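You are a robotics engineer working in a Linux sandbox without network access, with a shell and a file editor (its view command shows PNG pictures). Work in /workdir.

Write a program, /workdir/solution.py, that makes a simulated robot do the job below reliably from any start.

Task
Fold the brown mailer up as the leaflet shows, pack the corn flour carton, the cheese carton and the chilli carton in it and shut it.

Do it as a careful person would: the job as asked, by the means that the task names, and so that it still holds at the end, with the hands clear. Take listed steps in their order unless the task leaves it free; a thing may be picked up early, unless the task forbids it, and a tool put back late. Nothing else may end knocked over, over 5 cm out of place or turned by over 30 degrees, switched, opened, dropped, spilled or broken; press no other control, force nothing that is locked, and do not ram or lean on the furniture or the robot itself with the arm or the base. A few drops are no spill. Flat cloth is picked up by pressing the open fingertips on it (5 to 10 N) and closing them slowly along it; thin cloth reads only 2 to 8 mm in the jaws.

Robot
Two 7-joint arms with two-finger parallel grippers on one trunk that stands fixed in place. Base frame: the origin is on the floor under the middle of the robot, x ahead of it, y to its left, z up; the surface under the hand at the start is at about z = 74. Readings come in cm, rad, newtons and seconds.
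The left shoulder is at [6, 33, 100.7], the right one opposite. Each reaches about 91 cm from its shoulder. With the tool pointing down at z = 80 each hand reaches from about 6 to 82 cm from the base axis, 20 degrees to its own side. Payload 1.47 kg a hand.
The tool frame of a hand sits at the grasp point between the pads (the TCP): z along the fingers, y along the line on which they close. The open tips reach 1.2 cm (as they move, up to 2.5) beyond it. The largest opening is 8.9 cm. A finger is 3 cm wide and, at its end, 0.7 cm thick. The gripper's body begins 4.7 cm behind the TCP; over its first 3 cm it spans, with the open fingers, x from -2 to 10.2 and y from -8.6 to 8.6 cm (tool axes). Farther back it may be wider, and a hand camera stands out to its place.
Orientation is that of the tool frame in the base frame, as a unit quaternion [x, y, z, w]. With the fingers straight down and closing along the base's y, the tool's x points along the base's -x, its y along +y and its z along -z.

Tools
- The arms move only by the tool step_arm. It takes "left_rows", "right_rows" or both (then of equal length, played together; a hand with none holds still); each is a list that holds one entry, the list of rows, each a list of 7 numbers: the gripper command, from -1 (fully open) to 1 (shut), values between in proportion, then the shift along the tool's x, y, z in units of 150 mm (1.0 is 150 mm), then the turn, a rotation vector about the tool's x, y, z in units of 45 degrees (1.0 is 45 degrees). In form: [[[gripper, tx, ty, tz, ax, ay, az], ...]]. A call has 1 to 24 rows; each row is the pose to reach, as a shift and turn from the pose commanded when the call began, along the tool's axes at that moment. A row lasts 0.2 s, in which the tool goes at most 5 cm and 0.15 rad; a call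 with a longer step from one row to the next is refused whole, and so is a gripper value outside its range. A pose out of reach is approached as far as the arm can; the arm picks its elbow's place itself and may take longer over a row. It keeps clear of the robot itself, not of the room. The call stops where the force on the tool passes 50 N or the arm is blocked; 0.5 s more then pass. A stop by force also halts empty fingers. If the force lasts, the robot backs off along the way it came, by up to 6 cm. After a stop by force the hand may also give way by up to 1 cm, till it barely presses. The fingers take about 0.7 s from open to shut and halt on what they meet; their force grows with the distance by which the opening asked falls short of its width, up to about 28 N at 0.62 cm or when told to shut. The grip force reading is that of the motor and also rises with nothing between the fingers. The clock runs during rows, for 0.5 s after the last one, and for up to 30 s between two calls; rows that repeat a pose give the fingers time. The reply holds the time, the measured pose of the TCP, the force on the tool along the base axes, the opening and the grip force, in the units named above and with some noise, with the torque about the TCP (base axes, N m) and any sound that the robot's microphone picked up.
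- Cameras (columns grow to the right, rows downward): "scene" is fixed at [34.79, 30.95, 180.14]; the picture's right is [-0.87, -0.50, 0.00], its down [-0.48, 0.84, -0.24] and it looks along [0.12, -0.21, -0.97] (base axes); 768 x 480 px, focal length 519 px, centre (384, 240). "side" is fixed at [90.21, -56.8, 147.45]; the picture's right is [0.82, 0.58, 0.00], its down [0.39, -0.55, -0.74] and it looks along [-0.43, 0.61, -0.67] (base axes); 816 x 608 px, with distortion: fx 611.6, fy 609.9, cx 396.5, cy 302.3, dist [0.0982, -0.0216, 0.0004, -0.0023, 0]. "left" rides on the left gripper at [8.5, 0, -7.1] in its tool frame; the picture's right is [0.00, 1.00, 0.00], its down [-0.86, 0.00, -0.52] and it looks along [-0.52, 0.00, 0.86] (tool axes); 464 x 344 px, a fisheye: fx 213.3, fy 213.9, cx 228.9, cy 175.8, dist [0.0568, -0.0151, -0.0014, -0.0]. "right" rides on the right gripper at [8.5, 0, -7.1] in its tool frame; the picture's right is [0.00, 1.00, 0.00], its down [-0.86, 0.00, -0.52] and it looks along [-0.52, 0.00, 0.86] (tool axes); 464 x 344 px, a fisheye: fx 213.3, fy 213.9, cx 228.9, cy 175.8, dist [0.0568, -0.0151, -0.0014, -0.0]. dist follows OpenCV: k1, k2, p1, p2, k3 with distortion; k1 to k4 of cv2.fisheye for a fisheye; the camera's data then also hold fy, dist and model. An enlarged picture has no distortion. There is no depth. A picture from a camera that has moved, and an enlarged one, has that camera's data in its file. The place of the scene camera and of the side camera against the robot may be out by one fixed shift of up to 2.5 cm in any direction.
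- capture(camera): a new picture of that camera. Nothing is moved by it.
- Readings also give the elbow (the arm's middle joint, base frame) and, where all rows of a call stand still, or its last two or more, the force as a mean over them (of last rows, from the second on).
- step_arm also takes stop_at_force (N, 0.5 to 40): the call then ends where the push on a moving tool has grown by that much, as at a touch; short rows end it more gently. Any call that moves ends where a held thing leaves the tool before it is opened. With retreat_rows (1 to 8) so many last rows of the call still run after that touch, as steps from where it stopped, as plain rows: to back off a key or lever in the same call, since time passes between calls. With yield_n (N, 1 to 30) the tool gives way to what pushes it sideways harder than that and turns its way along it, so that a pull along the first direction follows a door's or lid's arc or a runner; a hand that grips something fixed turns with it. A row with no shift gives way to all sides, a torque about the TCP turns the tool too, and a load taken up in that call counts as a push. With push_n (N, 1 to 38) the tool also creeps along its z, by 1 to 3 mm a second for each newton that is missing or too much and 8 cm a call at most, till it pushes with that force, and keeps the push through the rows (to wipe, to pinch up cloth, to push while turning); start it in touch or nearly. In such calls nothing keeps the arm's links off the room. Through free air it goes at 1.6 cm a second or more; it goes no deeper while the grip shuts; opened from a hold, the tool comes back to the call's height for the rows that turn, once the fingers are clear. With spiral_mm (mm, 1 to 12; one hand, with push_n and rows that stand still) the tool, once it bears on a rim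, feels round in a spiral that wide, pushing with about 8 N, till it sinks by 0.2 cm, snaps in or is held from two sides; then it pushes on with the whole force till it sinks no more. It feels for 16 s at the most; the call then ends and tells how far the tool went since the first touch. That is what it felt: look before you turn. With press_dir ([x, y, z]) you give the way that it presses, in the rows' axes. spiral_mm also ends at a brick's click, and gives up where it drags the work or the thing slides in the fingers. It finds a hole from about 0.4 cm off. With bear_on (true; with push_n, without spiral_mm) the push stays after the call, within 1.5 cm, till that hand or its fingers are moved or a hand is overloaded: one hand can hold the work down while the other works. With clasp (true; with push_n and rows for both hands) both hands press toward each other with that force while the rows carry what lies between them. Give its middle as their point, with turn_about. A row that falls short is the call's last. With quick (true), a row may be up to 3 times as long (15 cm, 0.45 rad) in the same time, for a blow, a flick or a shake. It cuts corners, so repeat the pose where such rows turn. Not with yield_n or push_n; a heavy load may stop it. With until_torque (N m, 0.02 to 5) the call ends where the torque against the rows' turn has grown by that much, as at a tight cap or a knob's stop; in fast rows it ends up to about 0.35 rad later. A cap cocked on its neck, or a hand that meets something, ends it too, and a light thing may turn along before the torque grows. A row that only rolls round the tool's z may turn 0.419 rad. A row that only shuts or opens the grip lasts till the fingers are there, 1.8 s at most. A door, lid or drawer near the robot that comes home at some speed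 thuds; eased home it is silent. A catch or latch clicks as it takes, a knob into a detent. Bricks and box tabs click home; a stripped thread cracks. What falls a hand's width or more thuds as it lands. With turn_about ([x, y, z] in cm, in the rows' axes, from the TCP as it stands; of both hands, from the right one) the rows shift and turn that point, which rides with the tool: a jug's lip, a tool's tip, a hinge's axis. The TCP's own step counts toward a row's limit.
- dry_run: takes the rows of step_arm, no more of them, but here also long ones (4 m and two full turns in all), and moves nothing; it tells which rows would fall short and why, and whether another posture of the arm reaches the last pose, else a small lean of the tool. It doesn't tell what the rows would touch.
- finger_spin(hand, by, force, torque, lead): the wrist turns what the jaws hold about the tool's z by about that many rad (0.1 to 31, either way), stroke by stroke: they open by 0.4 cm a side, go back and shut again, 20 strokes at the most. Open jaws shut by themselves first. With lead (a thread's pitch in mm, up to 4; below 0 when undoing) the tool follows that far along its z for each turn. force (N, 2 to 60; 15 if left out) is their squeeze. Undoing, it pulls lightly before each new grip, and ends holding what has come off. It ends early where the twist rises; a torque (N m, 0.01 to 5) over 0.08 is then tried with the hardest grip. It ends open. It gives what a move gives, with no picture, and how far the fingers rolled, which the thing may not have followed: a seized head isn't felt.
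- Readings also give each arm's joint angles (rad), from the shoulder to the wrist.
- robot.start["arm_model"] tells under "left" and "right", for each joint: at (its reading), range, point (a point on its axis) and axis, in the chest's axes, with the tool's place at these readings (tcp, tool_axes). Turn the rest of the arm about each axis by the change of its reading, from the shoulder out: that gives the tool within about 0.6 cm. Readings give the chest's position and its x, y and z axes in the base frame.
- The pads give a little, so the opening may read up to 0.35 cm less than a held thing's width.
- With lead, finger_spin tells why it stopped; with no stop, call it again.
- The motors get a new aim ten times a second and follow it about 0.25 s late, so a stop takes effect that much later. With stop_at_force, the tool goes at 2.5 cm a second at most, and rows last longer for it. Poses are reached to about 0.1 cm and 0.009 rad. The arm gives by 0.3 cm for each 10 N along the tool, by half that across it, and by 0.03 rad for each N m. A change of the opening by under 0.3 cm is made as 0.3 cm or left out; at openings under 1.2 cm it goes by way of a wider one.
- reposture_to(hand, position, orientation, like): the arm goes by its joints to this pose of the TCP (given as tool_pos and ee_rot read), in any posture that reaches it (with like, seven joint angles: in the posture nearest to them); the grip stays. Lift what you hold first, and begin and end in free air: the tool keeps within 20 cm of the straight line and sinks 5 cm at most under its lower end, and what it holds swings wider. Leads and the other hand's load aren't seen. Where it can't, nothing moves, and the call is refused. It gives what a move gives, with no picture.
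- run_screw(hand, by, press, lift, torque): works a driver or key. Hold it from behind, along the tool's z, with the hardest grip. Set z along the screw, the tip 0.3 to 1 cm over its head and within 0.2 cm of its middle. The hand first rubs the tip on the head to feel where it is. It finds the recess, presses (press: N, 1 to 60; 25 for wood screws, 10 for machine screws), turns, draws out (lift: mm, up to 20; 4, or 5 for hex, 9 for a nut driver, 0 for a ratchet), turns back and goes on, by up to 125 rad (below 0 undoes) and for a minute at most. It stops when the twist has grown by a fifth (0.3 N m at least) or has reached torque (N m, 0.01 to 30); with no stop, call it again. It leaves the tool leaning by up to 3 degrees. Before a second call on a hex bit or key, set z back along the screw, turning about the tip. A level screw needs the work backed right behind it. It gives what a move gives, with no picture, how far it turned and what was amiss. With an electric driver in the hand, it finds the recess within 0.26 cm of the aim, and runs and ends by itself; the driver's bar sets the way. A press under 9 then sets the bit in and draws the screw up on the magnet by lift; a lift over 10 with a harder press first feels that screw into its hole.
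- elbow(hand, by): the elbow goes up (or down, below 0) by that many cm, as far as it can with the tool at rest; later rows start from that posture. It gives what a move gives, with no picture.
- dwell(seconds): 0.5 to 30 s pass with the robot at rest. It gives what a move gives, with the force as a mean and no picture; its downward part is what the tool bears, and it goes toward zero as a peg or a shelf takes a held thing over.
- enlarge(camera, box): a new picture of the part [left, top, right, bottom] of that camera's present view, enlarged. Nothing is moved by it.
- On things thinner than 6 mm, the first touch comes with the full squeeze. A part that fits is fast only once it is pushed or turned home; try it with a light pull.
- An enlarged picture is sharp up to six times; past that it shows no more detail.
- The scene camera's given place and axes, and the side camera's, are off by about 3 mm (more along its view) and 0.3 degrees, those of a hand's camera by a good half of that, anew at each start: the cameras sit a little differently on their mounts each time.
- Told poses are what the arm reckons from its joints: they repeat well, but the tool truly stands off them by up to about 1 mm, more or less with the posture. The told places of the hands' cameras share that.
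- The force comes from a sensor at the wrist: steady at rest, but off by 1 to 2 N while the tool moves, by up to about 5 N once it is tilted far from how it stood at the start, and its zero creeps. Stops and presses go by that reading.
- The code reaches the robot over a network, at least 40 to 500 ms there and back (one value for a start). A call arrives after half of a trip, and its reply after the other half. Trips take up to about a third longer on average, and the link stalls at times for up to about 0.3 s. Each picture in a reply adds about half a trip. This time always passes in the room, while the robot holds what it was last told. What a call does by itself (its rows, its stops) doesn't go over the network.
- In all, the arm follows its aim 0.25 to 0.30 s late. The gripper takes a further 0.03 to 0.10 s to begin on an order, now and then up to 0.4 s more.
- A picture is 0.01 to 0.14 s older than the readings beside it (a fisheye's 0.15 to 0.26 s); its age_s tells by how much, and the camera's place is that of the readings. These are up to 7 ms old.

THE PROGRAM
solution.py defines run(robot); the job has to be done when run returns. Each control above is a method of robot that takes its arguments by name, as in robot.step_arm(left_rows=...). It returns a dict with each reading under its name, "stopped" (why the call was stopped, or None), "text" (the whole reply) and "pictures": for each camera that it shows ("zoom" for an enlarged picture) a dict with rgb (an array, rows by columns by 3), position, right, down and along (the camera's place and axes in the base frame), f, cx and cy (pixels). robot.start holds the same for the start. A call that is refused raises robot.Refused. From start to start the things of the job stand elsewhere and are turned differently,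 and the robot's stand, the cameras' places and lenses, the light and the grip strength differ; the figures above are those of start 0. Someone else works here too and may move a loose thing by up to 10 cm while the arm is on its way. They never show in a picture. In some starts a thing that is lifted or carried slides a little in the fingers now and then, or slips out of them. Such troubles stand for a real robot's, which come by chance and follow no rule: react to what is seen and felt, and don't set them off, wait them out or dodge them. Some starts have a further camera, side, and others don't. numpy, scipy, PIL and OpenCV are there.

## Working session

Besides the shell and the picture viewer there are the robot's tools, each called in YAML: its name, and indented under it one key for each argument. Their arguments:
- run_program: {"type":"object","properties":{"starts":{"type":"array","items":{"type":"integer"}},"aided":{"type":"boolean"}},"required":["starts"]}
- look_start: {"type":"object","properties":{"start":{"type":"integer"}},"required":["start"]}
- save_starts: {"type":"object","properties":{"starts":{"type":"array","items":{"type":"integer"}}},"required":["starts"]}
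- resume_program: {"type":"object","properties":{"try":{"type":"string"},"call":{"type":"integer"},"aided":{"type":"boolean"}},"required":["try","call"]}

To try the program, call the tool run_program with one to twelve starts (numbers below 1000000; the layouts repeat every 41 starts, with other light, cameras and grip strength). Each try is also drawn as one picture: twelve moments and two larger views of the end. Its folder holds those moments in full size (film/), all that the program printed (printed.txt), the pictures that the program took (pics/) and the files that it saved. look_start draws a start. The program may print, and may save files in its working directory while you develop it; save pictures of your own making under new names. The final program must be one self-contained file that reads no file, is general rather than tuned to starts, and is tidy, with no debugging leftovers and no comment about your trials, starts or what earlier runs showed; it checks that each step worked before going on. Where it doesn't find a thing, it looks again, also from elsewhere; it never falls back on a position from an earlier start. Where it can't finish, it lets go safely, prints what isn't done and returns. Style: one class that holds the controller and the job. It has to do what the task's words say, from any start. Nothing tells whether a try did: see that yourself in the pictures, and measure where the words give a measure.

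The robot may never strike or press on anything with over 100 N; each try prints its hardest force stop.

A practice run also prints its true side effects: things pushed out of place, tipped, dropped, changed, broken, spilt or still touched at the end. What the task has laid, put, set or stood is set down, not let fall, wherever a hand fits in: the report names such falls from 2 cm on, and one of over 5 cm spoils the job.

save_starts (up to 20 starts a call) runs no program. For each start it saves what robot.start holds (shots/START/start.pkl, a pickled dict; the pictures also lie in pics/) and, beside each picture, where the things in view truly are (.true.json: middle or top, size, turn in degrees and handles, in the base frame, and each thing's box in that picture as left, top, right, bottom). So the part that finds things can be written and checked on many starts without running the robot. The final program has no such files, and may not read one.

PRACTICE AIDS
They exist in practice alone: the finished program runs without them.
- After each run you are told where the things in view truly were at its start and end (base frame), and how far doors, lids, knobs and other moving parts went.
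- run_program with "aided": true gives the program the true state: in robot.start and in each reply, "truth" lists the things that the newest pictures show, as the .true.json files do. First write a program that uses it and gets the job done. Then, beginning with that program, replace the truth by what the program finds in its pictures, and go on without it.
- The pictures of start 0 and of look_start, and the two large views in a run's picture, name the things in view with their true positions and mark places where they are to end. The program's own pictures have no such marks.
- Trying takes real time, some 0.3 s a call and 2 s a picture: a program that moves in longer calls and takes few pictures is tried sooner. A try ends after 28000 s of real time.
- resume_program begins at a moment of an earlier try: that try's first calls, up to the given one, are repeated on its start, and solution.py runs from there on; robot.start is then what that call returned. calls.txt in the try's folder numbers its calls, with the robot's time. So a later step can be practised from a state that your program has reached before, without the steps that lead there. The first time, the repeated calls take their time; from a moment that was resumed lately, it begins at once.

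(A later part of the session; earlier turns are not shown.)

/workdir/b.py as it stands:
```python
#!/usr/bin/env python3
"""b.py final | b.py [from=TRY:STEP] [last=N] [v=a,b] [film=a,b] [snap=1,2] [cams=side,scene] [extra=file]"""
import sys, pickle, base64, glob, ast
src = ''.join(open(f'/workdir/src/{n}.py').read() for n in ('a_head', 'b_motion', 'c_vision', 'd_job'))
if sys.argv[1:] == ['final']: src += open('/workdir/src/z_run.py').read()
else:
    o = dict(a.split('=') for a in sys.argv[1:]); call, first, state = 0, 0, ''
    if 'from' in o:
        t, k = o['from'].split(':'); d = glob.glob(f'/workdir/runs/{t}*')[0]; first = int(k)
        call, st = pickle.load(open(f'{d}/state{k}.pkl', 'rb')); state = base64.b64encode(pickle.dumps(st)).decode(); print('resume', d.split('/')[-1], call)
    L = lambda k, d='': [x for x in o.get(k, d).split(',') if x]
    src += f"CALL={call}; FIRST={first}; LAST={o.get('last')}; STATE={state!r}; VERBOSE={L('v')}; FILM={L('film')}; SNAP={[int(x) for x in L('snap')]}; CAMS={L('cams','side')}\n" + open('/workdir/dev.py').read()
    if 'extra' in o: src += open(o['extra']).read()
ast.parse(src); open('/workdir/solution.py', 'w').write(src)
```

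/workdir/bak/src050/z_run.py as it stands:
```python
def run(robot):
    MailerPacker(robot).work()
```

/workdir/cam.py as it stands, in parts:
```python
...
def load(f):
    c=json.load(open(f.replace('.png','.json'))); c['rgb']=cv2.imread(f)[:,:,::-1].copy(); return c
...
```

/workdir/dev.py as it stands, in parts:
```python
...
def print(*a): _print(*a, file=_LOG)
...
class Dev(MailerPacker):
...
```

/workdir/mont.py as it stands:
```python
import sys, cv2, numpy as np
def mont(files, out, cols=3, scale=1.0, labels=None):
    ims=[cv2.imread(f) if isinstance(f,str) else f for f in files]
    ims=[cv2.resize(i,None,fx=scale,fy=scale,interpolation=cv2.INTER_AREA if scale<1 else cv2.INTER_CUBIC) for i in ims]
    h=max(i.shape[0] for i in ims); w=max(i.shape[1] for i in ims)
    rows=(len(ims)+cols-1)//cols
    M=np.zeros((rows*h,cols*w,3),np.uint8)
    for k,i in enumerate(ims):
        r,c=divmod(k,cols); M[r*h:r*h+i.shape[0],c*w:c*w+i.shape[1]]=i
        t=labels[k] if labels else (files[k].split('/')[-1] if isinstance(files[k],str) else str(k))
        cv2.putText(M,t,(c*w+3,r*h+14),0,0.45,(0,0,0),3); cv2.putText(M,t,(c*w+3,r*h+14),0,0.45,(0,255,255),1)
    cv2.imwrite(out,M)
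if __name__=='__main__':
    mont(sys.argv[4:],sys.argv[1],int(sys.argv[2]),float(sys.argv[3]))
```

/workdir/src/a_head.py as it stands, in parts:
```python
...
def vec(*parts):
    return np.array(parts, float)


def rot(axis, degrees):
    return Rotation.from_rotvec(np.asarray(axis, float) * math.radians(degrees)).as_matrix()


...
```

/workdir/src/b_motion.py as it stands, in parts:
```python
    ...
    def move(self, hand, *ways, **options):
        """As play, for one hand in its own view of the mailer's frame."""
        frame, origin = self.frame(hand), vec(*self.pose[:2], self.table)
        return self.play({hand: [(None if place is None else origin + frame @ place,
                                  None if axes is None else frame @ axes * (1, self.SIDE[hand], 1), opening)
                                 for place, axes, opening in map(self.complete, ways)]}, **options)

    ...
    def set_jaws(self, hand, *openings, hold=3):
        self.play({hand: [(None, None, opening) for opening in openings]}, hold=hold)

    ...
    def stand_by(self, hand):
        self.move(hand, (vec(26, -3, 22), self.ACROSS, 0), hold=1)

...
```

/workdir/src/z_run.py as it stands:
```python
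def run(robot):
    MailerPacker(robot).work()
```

```bash
cd /workdir && python3 - <<'EOF'
import pickle, numpy as np
np.set_printoptions(precision=2, suppress=True)
s = pickle.load(open('shots/12/start.pkl','rb'))
m = s['arm_model']['left']
print(m.keys() if isinstance(m, dict) else type(m))
print(m)
print(s['left_joint angles'], s['left_elbow'], s['chest position'])
EOF
ls *.py | tr '\n' ' '
```

```text
dict_keys(['at', 'range', 'point', 'axis', 'slides', 'tcp', 'tool_axes'])
{'at': [0.69656, -0.2131, -0.02007, 2.00137, -0.00419, 1.35368, -2.46318], 'range': [[-3.05433, 3.05433], [-2.02458, 2.05949], [-3.05433, 3.05433], [-0.05236, 3.15905], [-3.05433, 3.05433], [-1.65806, 3.10669], [-3.05433, 3.05433]], 'point': [[6.0, 33.0, 0.0], [6.0, 33.0, 0.0], [1.25, 36.98, 28.64], [5.25, 33.76, 29.75], [32.62, 11.77, 29.92], [32.62, 11.77, 29.92], [38.54, 7.0, 20.22]], 'axis': [[0.0, 0.0, -1.0], [0.6416, 0.767, 0.0], [0.1622, -0.1357, -0.9774], [0.6264, 0.7795, -0.0042], [-0.7605, 0.6124, 0.2159], [0.6271, 0.7789, -0.0001], [0.0005, -0.0003, 1.0]], 'slides': [False, False, False, False, False, False, False], 'tcp': [38.53, 7.01, 5.24], 'tool_axes': [[-1.0, -0.0006, 0.0005], [-0.0006, 1.0, 0.0003], [-0.0005, 0.0003, -1.0]]}
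[0.696, -0.213, -0.021, 2.002, -0.003, 1.354, -2.463] [5.19, 33.81, 130.4] [0.02, 0.0, 100.69]
b.py boxview.py cam.py cstat.py dev.py e1.py e2.py e3.py e4.py lib.py mont.py sm.py solution.py st1.py st2.py st3.py st4.py tb.py tv1.py x1.py 
```

```bash
cd /workdir && cat > kin.py <<'EOF'
import pickle, numpy as np
from scipy.spatial.transform import Rotation as Ro
_s = pickle.load(open('/workdir/shots/12/start.pkl', 'rb'))
def fk(q, hand='left'):
    m = _s['arm_model'][hand]; R = np.eye(3); t = np.array([0, 0, 100.7]); P = []; A = []
    for k in range(7):
        p = np.array(m['point'][k]); a = np.array(m['axis'][k]); a /= np.linalg.norm(a)
        P.append(R @ p + t); A.append(R @ a)
        r = Ro.from_rotvec(a * (q[k] - m['at'][k])).as_matrix()
        t = t + R @ (p - r @ p); R = R @ r
    return R @ np.array(m['tcp']) + t, R @ np.array(m['tool_axes']).T, np.array(P), np.array(A)
def jac(q, hand='left'):
    p, R, P, A = fk(q, hand); return p, R, np.vstack([np.cross(A, p - P).T, A.T]), P
LIM = np.array(_s['arm_model']['left']['range'])
def ik(q, p, R, hand='left', W=np.ones(7), it=30):
    q = np.array(q, float)
    for _ in range(it):
        p0, R0, J, P = jac(q, hand); e = np.r_[p - p0, Ro.from_matrix(R @ R0.T).as_rotvec()]
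        if np.linalg.norm(e * [1, 1, 1, 30, 30, 30]) < 1e-2: break
        d = W * (np.linalg.pinv(J * W) @ e); q += d * min(1, 0.2 / abs(d).max())
    return q
if __name__ == '__main__':
    np.set_printoptions(precision=2, suppress=True)
    for q in ([1.4,-1.4,-1.5,2.3,-.7,1.1,-2.6], [.4,.3,.2,1.9,-.2,.9,-2.5], [1.9,-1.4,-1.8,2.1,-.8,.8,-2.7], [1.4, -0.54, -0.85, 2.19, -0.41, 1.35, -2.42]):
        p, R, P, A = fk(q); print(p, R[:, 2], 'elbow', P[3], P[2], 'wrist', P[5])
EOF
python3 kin.py
cat > x2.py <<'EOF'
def _steps(s):
    def J(h, tag):
        print(tag, h[0], np.round(s.reading[h + '_joint angles'], 2).tolist(), np.array(s.reading[h + '_elbow']))
    def test():
        h = 'left'; s.pose = vec(48, 0.7, -90); s.table = 77
        J(h, 'start'); s.stand_by(h); J(h, 'standby')
        for k in range(3):
            s.move(h, (vec(28, -2, 14), rot(Y, 45) @ s.ACROSS, 0)); J(h, ' tilt45')
            s.move(h, vec(28, 0, 1.5)); J(h, ' low')
            s.move(h, vec(11, 0, 11)); J(h, ' in')
            s.stand_by(h); J(h, 'standby')
            if k == 1:
                s.reading = s.robot.elbow(hand=h, by=30.0); J(h, 'elbow'); print(s.reading['text'][:200])
                s.reading = s.robot.dwell(seconds=1); J(h, 'dwell')
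                s.set_jaws(h, 0, hold=10); J(h, 'hold')
        for k in range(2):
            s.move(h, (vec(23, 8, 13), rot(Y, 50) @ s.ALONG)); J(h, ' along50')
            s.move(h, vec(11, 15, 5)); J(h, ' back')
            s.move(h, (vec(28, -2, 14), rot(Y, 45) @ s.ACROSS, 0)); J(h, ' tilt45')
            s.stand_by(h); J(h, 'standby')
            s.reading = s.robot.elbow(hand=h, by=30.0); J(h, 'elbow')
    return [('test', test)]
Dev.steps = _steps
EOF
./b.py extra=x2.py
```

```text
[47.52 31.44 89.99] [ 0.04 -0.7  -0.71] elbow [  6.27  62.28 106.06] [  1.1   61.46 105.68] wrist [ 39.36  50.57 105.29]
[52.72  4.32 89.3 ] [ 0.1   0.05 -0.99] elbow [ 18.1   26.75 127.17] [ 13.98  29.63 128.69] wrist [ 44.48   8.06 113.48]
[54.86 19.86 80.06] [-0.01 -0.71 -0.71] elbow [ 20.25  58.86 104.51] [ 15.34  60.32 105.68] wrist [48.13 39.65 95.21]
[ 41.81  19.85 102.27] [-0.  0. -1.] elbow [  7.84  45.58 127.62] [  3.45  47.85 125.83] wrist [ 36.11  24.78 126.96]
```

run_program:
  starts: [12]
  aided: true

```text
start 12: the program ran to its end; ended at 14 s after 8 calls; force stops 0; side effects: none; picture: runs/053_start12/film.png
truly, at the start (base frame, cm): brown mailer middle [47.6, -5.0, 74.1], turned -103.0 degrees; corn flour carton middle [51.3, 31.9, 75.0], turned 40.0 degrees; brown mailer inside top [47.9, -5.1, 74.3], turned -103.0 degrees; cheese carton middle [46.0, -37.6, 74.9], turned -8.0 degrees; chilli carton middle [75.0, -25.9, 74.9], turned 178.0 degrees; brown mailer right inner wall middle [42.7, -25.7, 74.1], turned to 0.0 degrees (shut 90.0, open 0.0); brown mailer right wall top middle [43.5, -22.2, 74.1], turned to 0.0 degrees (shut 90.0, open 0.0); brown mailer right back ear middle [53.8, -20.2, 74.1], turned to 0.0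 degrees (shut 90.0, open 0.0); brown mailer right outer wall middle [44.3, -18.8, 74.1], turned to 0.0 degrees (shut 90.0, open 0.0); brown mailer right lid wing middle [63.5, -21.3, 74.1], turned to 0.0 degrees (shut 90.0, open 0.0); brown mailer right front ear middle [35.2, -15.9, 74.1], turned to -0.0 degrees (shut 90.0, open 0.0); brown mailer left front ear middle [41.4, 10.2, 74.1], turned to -0.0 degrees (shut 90.0, open 0.0); brown mailer back wall middle [57.0, -7.2, 74.1], turned to -0.0 degrees (shut 90.0, open 0.0); brown mailer front wall middle [38.2, -2.8, 74.1], turned to 0.0 degrees (shut 90.0, open 0.0); brown mailer left outer wall middle [50.8, 8.7, 74.1], turned to 0.0 degrees (shut 90.0, open 0.0); brown mailer lid middle [66.2, -9.4, 74.1], turned to -0.0 degrees (shut 90.0, open 0.0)
truly, at the end (base frame, cm): brown mailer middle [47.6, -5.0, 74.1], turned -103.0 degrees; corn flour carton middle [51.3, 31.9, 75.0], turned 40.0 degrees; brown mailer inside top [47.9, -5.1, 74.3], turned -103.0 degrees; cheese carton middle [46.0, -37.6, 74.9], turned -8.0 degrees; chilli carton middle [75.0, -25.9, 74.9], turned 178.0 degrees; brown mailer left inner wall middle [52.4, 15.6, 74.1], turned to 0.0 degrees (shut 90.0, open 0.0); brown mailer left wall top middle [51.6, 12.2, 74.1], turned to 0.0 degrees (shut 90.0, open 0.0); brown mailer left front ear middle [41.4, 10.2, 74.1], turned to -0.0 degrees (shut 90.0, open 0.0); brown mailer left outer wall middle [50.8, 8.7, 74.1], turned to 0.0 degrees (shut 90.0, open 0.0); brown mailer left back ear middle [59.9, 5.8, 74.1], turned to 0.0 degrees (shut 90.0, open 0.0); brown mailer right inner wall middle [42.7, -25.7, 74.1], turned to 0.0 degrees (shut 90.0, open 0.0); brown mailer right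 wall top middle [43.5, -22.2, 74.1], turned to 0.0 degrees (shut 90.0, open 0.0); brown mailer right back ear middle [53.8, -20.2, 74.1], turned to 0.0 degrees (shut 90.0, open 0.0); brown mailer right outer wall middle [44.3, -18.8, 74.1], turned to 0.0 degrees (shut 90.0, open 0.0); brown mailer right lid wing middle [63.5, -21.3, 74.1], turned to 0.0 degrees (shut 90.0, open 0.0); brown mailer front wall middle [38.2, -2.8, 74.1], turned to 0.0 degrees (shut 90.0, open 0.0)
truly, parts that move: brown mailer right inner wall turns from 90 (shut) to 0 (open) degrees: 0 at the start, 0 to 0 on the way, 0 at the end; brown mailer right wall top turns from 90 (shut) to 0 (open) degrees: 0 at the start, 0 to 0 on the way, 0 at the end; brown mailer right back ear turns from 90 (shut) to 0 (open) degrees: 0 at the start, 0 to 0 on the way, 0 at the end; brown mailer right outer wall turns from 90 (shut) to 0 (open) degrees: 0 at the start, 0 to 0 on the way, 0 at the end; brown mailer right lid wing turns from 90 (shut) to 0 (open) degrees: 0 at the start, 0 to 0 on the way, 0 at the end; brown mailer right front ear turns from 90 (shut) to 0 (open) degrees: -0 at the start, -0 to -0 on the way, -0 at the end; brown mailer left front ear turns from 90 (shut) to 0 (open) degrees: -0 at the start, -0 to -0 on the way, -0 at the end; brown mailer back wall turns from 90 (shut) to 0 (open) degrees: -0 at the start, -0 to -0 on the way, -0 at the end
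```

```bash
cd /workdir && cat runs/053_start12/log.txt | cut -c1-200
```

```text
0 test #0 t=0 real=0
start l [0.7, -0.21, -0.02, 2.0, -0.0, 1.35, -2.46] [  5.2  33.8 130.4]
standby l [0.51, -0.29, -0.31, 2.19, -0.09, 1.24, -2.9] [  3.6  36.2 130.2]
 tilt45 l [1.34, -0.97, -1.48, 2.34, -0.22, 1.0, -3.06] [  5.5  57.5 117.6]
   #3 test:1191 l:[27.9 -0.5  5.3] F[-0.3  0.2  0. ] w0.0 ['the left forearm leant on something, up to 15 N', 'in row 6 (left hand): the arm was blocked; the commanded pose is now the measured one', '
FAILED RuntimeError('stopped in row 6 (left hand): the arm was blocked; the commanded pose is now the measured one') 
  [fail #4] M47.6,-5.0,-103 
   #5 let_go:1074 l:[27.9 -0.5  5.3] F[-0.3  0.2  0. ] w0.99 ['the left forearm leant on something, up to 11 N']
   #6 let_go:1075 l:[27.9 -0.7  6. ] F[-0.3 -0.1  0. ] w0.99 ['the left forearm leant on something, up to 47 N', 'in row 2 (left hand): the arm was blocked (forearm on something outside); the commande
The left hand could not draw back: stopped in row 2 (left hand): the arm was blocked (forearm on something outside); the commanded pose is now the measured one
   #7 let_go:1074 r:[28.3  0.4 18.3] F[0.1 0.2 0. ] w8.88 ['the left forearm leant on something, up to 32 N']
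   #8 let_go:1075 r:[28.3  0.4 26.3] F[0.2 0.1 0.1] w8.88 ['the left forearm leant on something, up to 31 N']
```

```bash
cd /workdir && cat >> kin.py <<'EOF'
def rot(a, d): return Ro.from_rotvec(np.array(a, float) * np.radians(d)).as_matrix()
X, Y, Z = np.eye(3); ACROSS = np.column_stack([-Y, -X, -Z]); ALONG = np.column_stack([-X, Y, -Z])
def world(tip, axes, box=(48, .7, -90), hand='left'):
    side = -1 if hand == 'left' else 1; F = rot(Z, box[2]) * (side, 1, 1); R = F @ axes * (1, side, 1)
    return np.array([*box[:2], 74]) + F @ np.array(tip, float) - 2.5 * R[:, 2], R
def corner(q, hand='left'):
    p, R, P, A = fk(q, hand); return P[4] + 34.25 * A[4]
def manifold(q, p, R, hand='left', n=60):
    q = ik(q, p, R, hand, it=200); out = [q]
    for sgn in (1, -1):
        r = q.copy(); last = None
        for _ in range(n):
            v = np.linalg.svd(jac(r, hand)[2])[2][-1]; v *= (np.sign(v[0]) * sgn if last is None else np.sign(v @ last)); last = v
            r = ik(r + 0.1 * v, p, R, hand); out.append(r) if sgn > 0 else out.insert(0, r)
    return np.array(out)
EOF
python3 - <<'EOF'
from kin import *
np.set_printoptions(precision=2, suppress=True, linewidth=200)
for q in ([1.4,-1.4,-1.5,2.3,-.7,1.1,-2.6], [1.9,-1.4,-1.8,2.1,-.8,.8,-2.7], [1.34, -0.97, -1.48, 2.34, -0.22, 1.0, -3.06]): print(corner(q))
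q0=[0.51, -0.29, -0.31, 2.19, -0.09, 1.24, -2.9]
for name, tip, ax in (('standby',(26,-3,22),ACROSS),('low45',(28,0,1.5),rot(Y,45)@ACROSS),('low45yaw',(28,0,1.5),rot(Y,45)@rot(Z,25)@ACROSS),('in45',(11,0,11),rot(Y,45)@ACROSS)):
    print(name)
    for q in manifold(q0,*world(tip,ax),n=32)[::5]: print('  ',q,'elbow',fk(q)[2][3].round(0),'corner',corner(q).round(0))
EOF
```

```text
[ 10.39  68.71 107.39]
[ 26.03  64.01 104.77]
[  9.87  62.89 121.21]
standby
   [-1.44 -1.08  1.11  2.18  0.91  1.62 -3.75] elbow [  7.   8. 117.] corner [ 11.   3. 121.]
   [-1.25 -0.78  1.11  2.21  0.7   1.4  -3.57] elbow [  4.  13. 123.] corner [  7.   9. 129.]
   [-1.01 -0.53  1.    2.24  0.47  1.25 -3.38] elbow [  3.  20. 127.] corner [  6.  17. 134.]
   [-0.7  -0.37  0.76  2.25  0.28  1.18 -3.22] elbow [  3.  26. 129.] corner [  6.  24. 136.]
   [-0.35 -0.29  0.46  2.26  0.14  1.15 -3.1 ] elbow [  3.  29. 130.] corner [  6.  28. 137.]
   [ 0.01 -0.26  0.14  2.26  0.04  1.14 -3.02] elbow [  3.  32. 130.] corner [  7.  32. 137.]
   [ 0.36 -0.27 -0.19  2.26 -0.05  1.14 -2.94] elbow [  4.  35. 130.] corner [  7.  35. 137.]
   [ 0.72 -0.3  -0.51  2.26 -0.16  1.15 -2.85] elbow [  4.  38. 130.] corner [  8.  38. 137.]
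   [ 1.06 -0.39 -0.8   2.25 -0.3   1.19 -2.73] elbow [  6.  42. 129.] corner [  9.  43. 136.]
   [ 1.37 -0.57 -1.02  2.23 -0.5   1.27 -2.56] elbow [  8.  47. 127.] corner [ 11.  49. 133.]
   [ 1.6  -0.82 -1.11  2.2  -0.73  1.43 -2.36] elbow [ 11.  53. 122.] corner [ 15.  56. 128.]
   [ 1.78 -1.12 -1.1   2.17 -0.94  1.66 -2.19] elbow [ 16.  57. 116.] corner [ 21.  61. 120.]
   [ 1.96 -1.41 -1.02  2.14 -1.12  1.93 -2.05] elbow [ 21.  58. 108.] corner [ 27.  62. 111.]
low45
   [-1.41  0.88  1.12  2.32 -0.06  0.68 -3.44] elbow [ 15.  56. 118.] corner [ 20.  61. 120.]
   [-1.26  0.69  1.    2.31  0.28  0.7  -3.68] elbow [ 17.  51. 121.] corner [ 23.  56. 124.]
   [-1.03  0.54  0.78  2.29  0.56  0.78 -3.89] elbow [ 19.  47. 124.] corner [ 25.  50. 127.]
   [-0.74  0.44  0.49  2.27  0.75  0.87 -4.02] elbow [ 20.  42. 125.] corner [ 26.  45. 129.]
   [-0.42  0.4   0.15  2.26  0.89  0.97 -4.11] elbow [ 21.  39. 126.] corner [ 28.  41. 129.]
   [-0.09  0.41 -0.19  2.24  1.    1.06 -4.17] elbow [ 22.  35. 126.] corner [ 29.  37. 129.]
   [ 0.23  0.46 -0.53  2.23  1.11  1.18 -4.24] elbow [ 23.  32. 125.] corner [ 30.  33. 129.]
   [ 0.52  0.58 -0.85  2.21  1.23  1.34 -4.29] elbow [ 24.  27. 123.] corner [ 31.  27. 127.]
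   [ 0.74  0.8  -1.12  2.2   1.38  1.57 -4.35] elbow [ 26.  21. 120.] corner [ 33.  20. 122.]
   [ 0.87  1.09 -1.32  2.2   1.56  1.85 -4.37] elbow [ 27.  16. 113.] corner [ 34.  14. 115.]
   [ 0.92  1.4  -1.47  2.2   1.75  2.14 -4.35] elbow [ 28.  13. 105.] corner [ 35.  11. 106.]
   [ 0.94  1.71 -1.6   2.22  1.98  2.41 -4.26] elbow [27. 13. 97.] corner [35. 10. 96.]
   [ 0.93  1.98 -1.68  2.26  2.28  2.63 -4.09] elbow [26. 14. 90.] corner [34. 13. 88.]
low45yaw
   [-1.38  0.84  1.1   2.32  0.01  0.67 -3.92] elbow [ 15.  55. 119.] corner [ 21.  60. 121.]
   [-1.22  0.66  0.96  2.31  0.34  0.71 -4.16] elbow [ 17.  51. 122.] corner [ 23.  55. 125.]
   [-0.98  0.51  0.73  2.29  0.6   0.79 -4.35] elbow [ 19.  46. 124.] corner [ 25.  49. 128.]
   [-0.68  0.43  0.42  2.27  0.78  0.89 -4.48] elbow [ 20.  42. 125.] corner [ 27.  44. 129.]
   [-0.35  0.4   0.09  2.25  0.91  0.98 -4.56] elbow [ 21.  38. 126.] corner [ 28.  40. 129.]
   [-0.03  0.41 -0.25  2.24  1.02  1.08 -4.62] elbow [ 22.  35. 126.] corner [ 29.  36. 129.]
   [ 0.29  0.48 -0.59  2.23  1.13  1.2  -4.68] elbow [ 23.  31. 125.] corner [ 30.  32. 128.]
   [ 0.57  0.62 -0.91  2.21  1.26  1.38 -4.74] elbow [ 25.  26. 123.] corner [ 32.  26. 126.]
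   [ 0.77  0.85 -1.17  2.2   1.42  1.62 -4.79] elbow [ 26.  20. 118.] corner [ 33.  19. 121.]
   [ 0.88  1.15 -1.36  2.2   1.59  1.9  -4.81] elbow [ 27.  15. 112.] corner [ 35.  13. 113.]
   [ 0.93  1.46 -1.5   2.2   1.79  2.2  -4.77] elbow [ 28.  13. 103.] corner [ 35.  10. 104.]
   [ 0.94  1.77 -1.62  2.23  2.03  2.46 -4.67] elbow [27. 13. 95.] corner [35. 11. 94.]
   [ 0.92  2.03 -1.7   2.27  2.35  2.66 -4.48] elbow [26. 15. 88.] corner [33. 13. 86.]
in45
   [-1.21  0.58  1.42  2.41  0.4   0.54 -3.34] elbow [ 17.  47. 125.] corner [ 23.  48. 129.]
   [-1.1   0.37  1.3   2.38  0.73  0.65 -3.57] elbow [ 16.  41. 127.] corner [ 22.  42. 132.]
   [-0.84  0.22  1.02  2.36  0.93  0.77 -3.7 ] elbow [ 15.  37. 129.] corner [ 21.  37. 133.]
   [-0.51  0.15  0.68  2.35  1.01  0.84 -3.75] elbow [ 15.  34. 129.] corner [ 21.  34. 134.]
   [-0.16  0.13  0.32  2.34  1.06  0.88 -3.78] elbow [ 15.  33. 129.] corner [ 21.  32. 134.]
   [ 0.18  0.12 -0.04  2.34  1.09  0.91 -3.8 ] elbow [ 15.  32. 129.] corner [ 21.  31. 134.]
   [ 0.53  0.13 -0.39  2.33  1.13  0.95 -3.82] elbow [ 14.  30. 129.] corner [ 20.  29. 134.]
   [ 0.87  0.17 -0.75  2.33  1.17  1.   -3.84] elbow [ 14.  29. 129.] corner [ 20.  27. 134.]
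   [ 1.19  0.26 -1.09  2.32  1.25  1.1  -3.88] elbow [ 14.  26. 128.] corner [ 20.  24. 133.]
   [ 1.4   0.48 -1.37  2.31  1.39  1.31 -3.92] elbow [ 14.  19. 126.] corner [ 19.  17. 131.]
   [ 1.46  0.8  -1.53  2.3   1.56  1.61 -3.95] elbow [ 13.  12. 121.] corner [ 19.   9. 125.]
   [ 1.46  1.14 -1.64  2.31  1.74  1.91 -3.93] elbow [ 14.   7. 113.] corner [ 20.   3. 116.]
   [ 1.42  1.46 -1.74  2.32  1.94  2.2  -3.85] elbow [ 15.   5. 105.] corner [ 21.   0. 106.]
```

```bash
cd /workdir && ls shots/0/pics; python3 mont.py /tmp/m.png 5 0.4 $(for i in $(seq 0 19); do f=shots/$i/pics/000_side.png; [ -f $f ] || f=shots/$i/pics/000_scene.png; echo $f; done)
```

```text
000_left.json
000_left.png
000_left.true.json
000_right.json
000_right.png
000_right.true.json
000_scene.json
000_scene.png
000_scene.true.json
000_side.json
000_side.png
000_side.true.json
```

View /tmp/m.png

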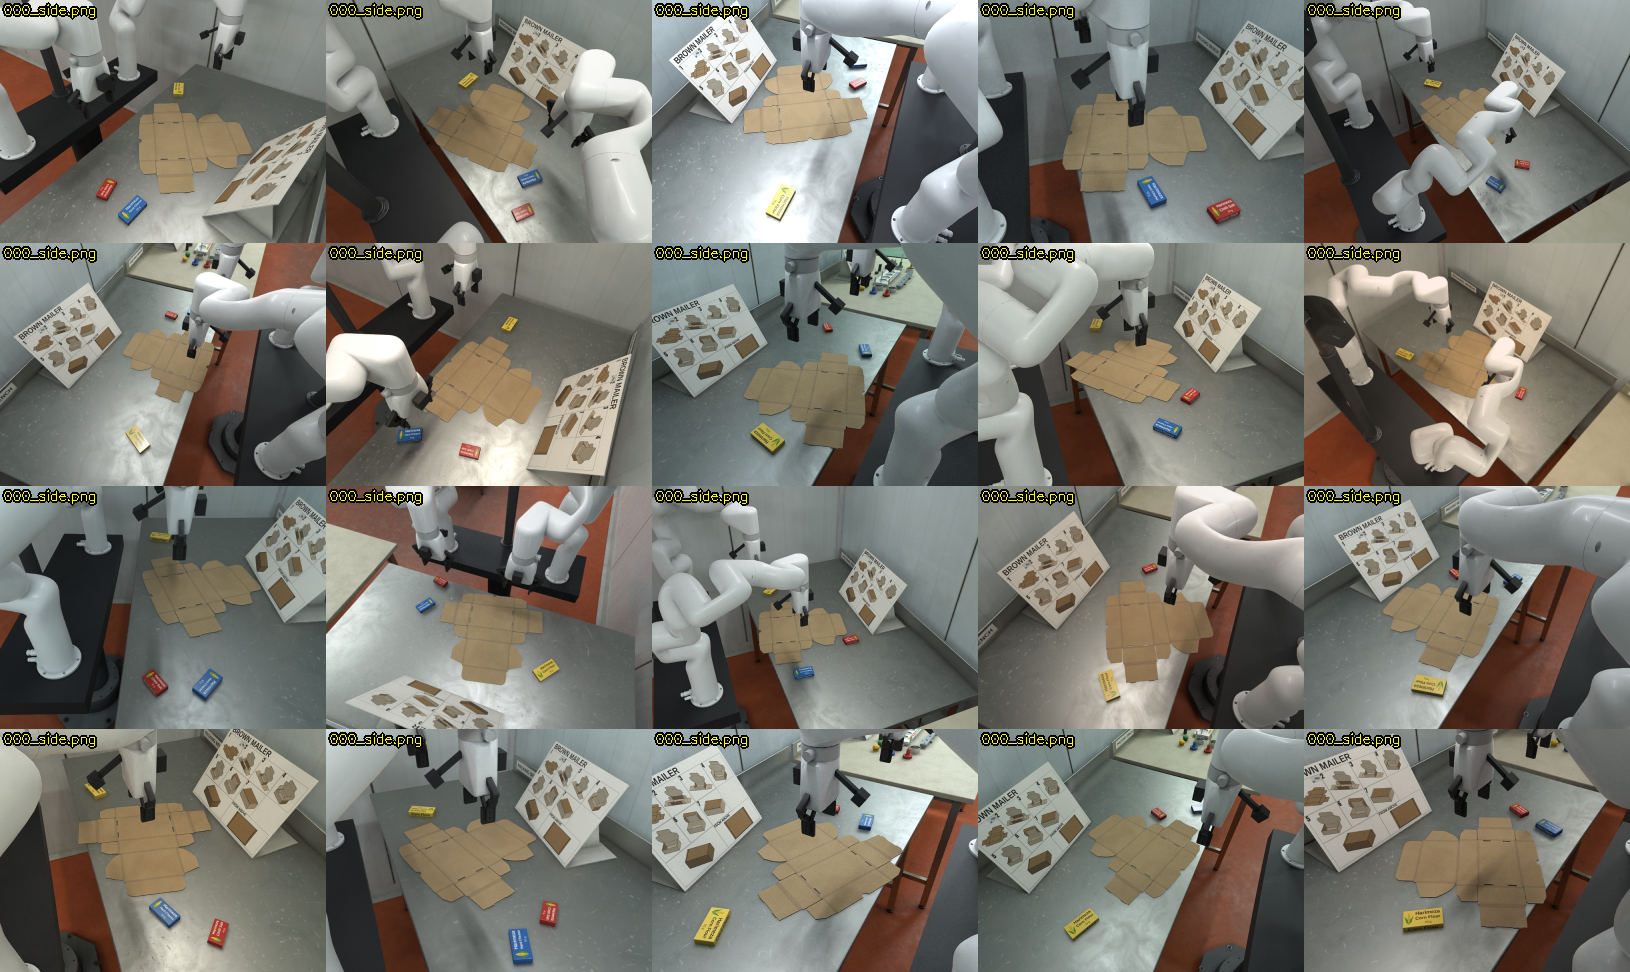

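```bash
cd /workdir && python3 - <<'EOF'
import json, numpy as np, cv2
j = json.load(open('runs/052_start12/pics/193_side.json')); print({k: j[k] for k in j if k in ('f','cx','cy','dist','fy')})
def back(u, v, z=74):
    K = np.array([[j['f'],0,j['cx']],[0,j.get('fy',j['f']),j['cy']],[0,0,1]]); p = cv2.undistortPoints(np.array([[[u,v]]],float),K,np.array(j.get('dist',[0]*5),float))[0,0]
    d = p[0]*np.array(j['right'])+p[1]*np.array(j['down'])+np.array(j['along']); o=np.array(j['position']); return (o+d*(z-o[2])/d[2]).round(1)
for uv in ((300,195),(465,180),(368,598),(815,528)): print(back(*uv))
EOF
cat > k2.py <<'EOF'
from kin import *
np.set_printoptions(precision=2, suppress=True, linewidth=200)
q0=[1.34, -0.97, -1.48, 2.34, -0.22, 1.0, -3.06]
def best(tip, ax, box, lim=-3.0):
    M = manifold(q0, *world(tip, ax, box), n=30); ok = [q for q in M if q[6] > lim and (q > LIM[:,0]).all() and (q < LIM[:,1]).all()]
    if not ok: return '   none'
    q = min(ok, key=lambda q: abs(corner(q)[1] - 40)); return '%3.0f/%3.0f' % (corner(q)[1], corner(q)[2])
for name, tip, t, yaw in [('under',(28,0,1.5),45,y) for y in (0,-20,-40,-60)] + [('push30',(21,0,5.3),45,y) for y in (0,-20,-40,-60)] + [('up90',(11.4,0,11),45,y) for y in (0,-15,-30)] + [('up90',(11.4,0,11),t,0) for t in (35,25)] + [('in60',(8.6,0,7.2),t,0) for t in (45,35)] + [('ear',(16,-9,3),50,y) for y in (0,-35)] + [('ear',(7,6,3),50,y) for y in (0,35,-35)]:
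    print(f'{name:7}{str(tip):16} tilt{t} yaw{yaw:4}', *[best(tip, rot(Y,t)@rot(Z,yaw)@ACROSS, box) for box in ((45,2,-90),(48,1,-90),(48,-5,-90),(52,-3,-90),(48,1,-85),(48,1,-95))])
EOF
python3 k2.py
```

```text
{'f': 809.2, 'cx': 396.5, 'cy': 302.3, 'fy': 806.9, 'dist': [0.0982, -0.0216, 0.0004, -0.0023, 0]}
[60.6 64.1 74. ]
[107.   55.4  74. ]
[ 34.5 -62.   74. ]
[105.5 -75.7  74. ]
under  (28, 0, 1.5)     tilt45 yaw   0  66/ 86  66/ 86  65/111  65/ 85  66/ 85  66/ 85
under  (28, 0, 1.5)     tilt45 yaw -20  64/117  63/118  59/119  60/118  63/118  63/116
under  (28, 0, 1.5)     tilt45 yaw -40  57/124  56/124  53/125  53/124  56/124  55/123
under  (28, 0, 1.5)     tilt45 yaw -60  47/129  44/129  40/129  40/128  46/129  44/128
push30 (21, 0, 5.3)     tilt45 yaw   0  64/115  64/115  60/117  60/115  63/117  64/112
push30 (21, 0, 5.3)     tilt45 yaw -20  59/122  58/122  54/123  54/122  58/123  58/121
push30 (21, 0, 5.3)     tilt45 yaw -40  52/128  50/128  46/128  46/128  50/128  49/127
push30 (21, 0, 5.3)     tilt45 yaw -60  40/132  40/131  40/131  40/130  40/132  40/130
up90   (11.4, 0, 11)    tilt45 yaw   0  57/122  56/122  50/124  52/123  55/124  57/120
up90   (11.4, 0, 11)    tilt45 yaw -15  53/127  51/127  46/128  47/127  50/128  52/126
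up90   (11.4, 0, 11)    tilt45 yaw -30  46/131  44/131  40/131  41/131  44/131  45/130
up90   (11.4, 0, 11)    tilt35 yaw   0  50/129  49/129  43/130  45/129  46/130  50/127
up90   (11.4, 0, 11)    tilt25 yaw   0  41/133  40/133  40/131  41/131  40/133  42/132
in60   (8.6, 0, 7.2)    tilt45 yaw   0  55/121  54/120  48/122  50/120  53/122  55/118
in60   (8.6, 0, 7.2)    tilt35 yaw   0  48/127  46/127  40/128  42/127  44/128  47/126
ear    (16, -9, 3)      tilt50 yaw   0  63/ 84  64/ 84  59/114  61/112  62/114  65/ 85
ear    (16, -9, 3)      tilt50 yaw -35  58/121  56/122  53/121  53/122  57/121  57/121
ear    (7, 6, 3)        tilt50 yaw   0  57/112  55/112  50/113  51/111  55/113  55/111
ear    (7, 6, 3)        tilt50 yaw  35  61/ 86  59/ 85  56/ 85  55/ 85  60/ 86    none
ear    (7, 6, 3)        tilt50 yaw -35  49/121  46/122  42/122  40/122  47/121  45/122
```

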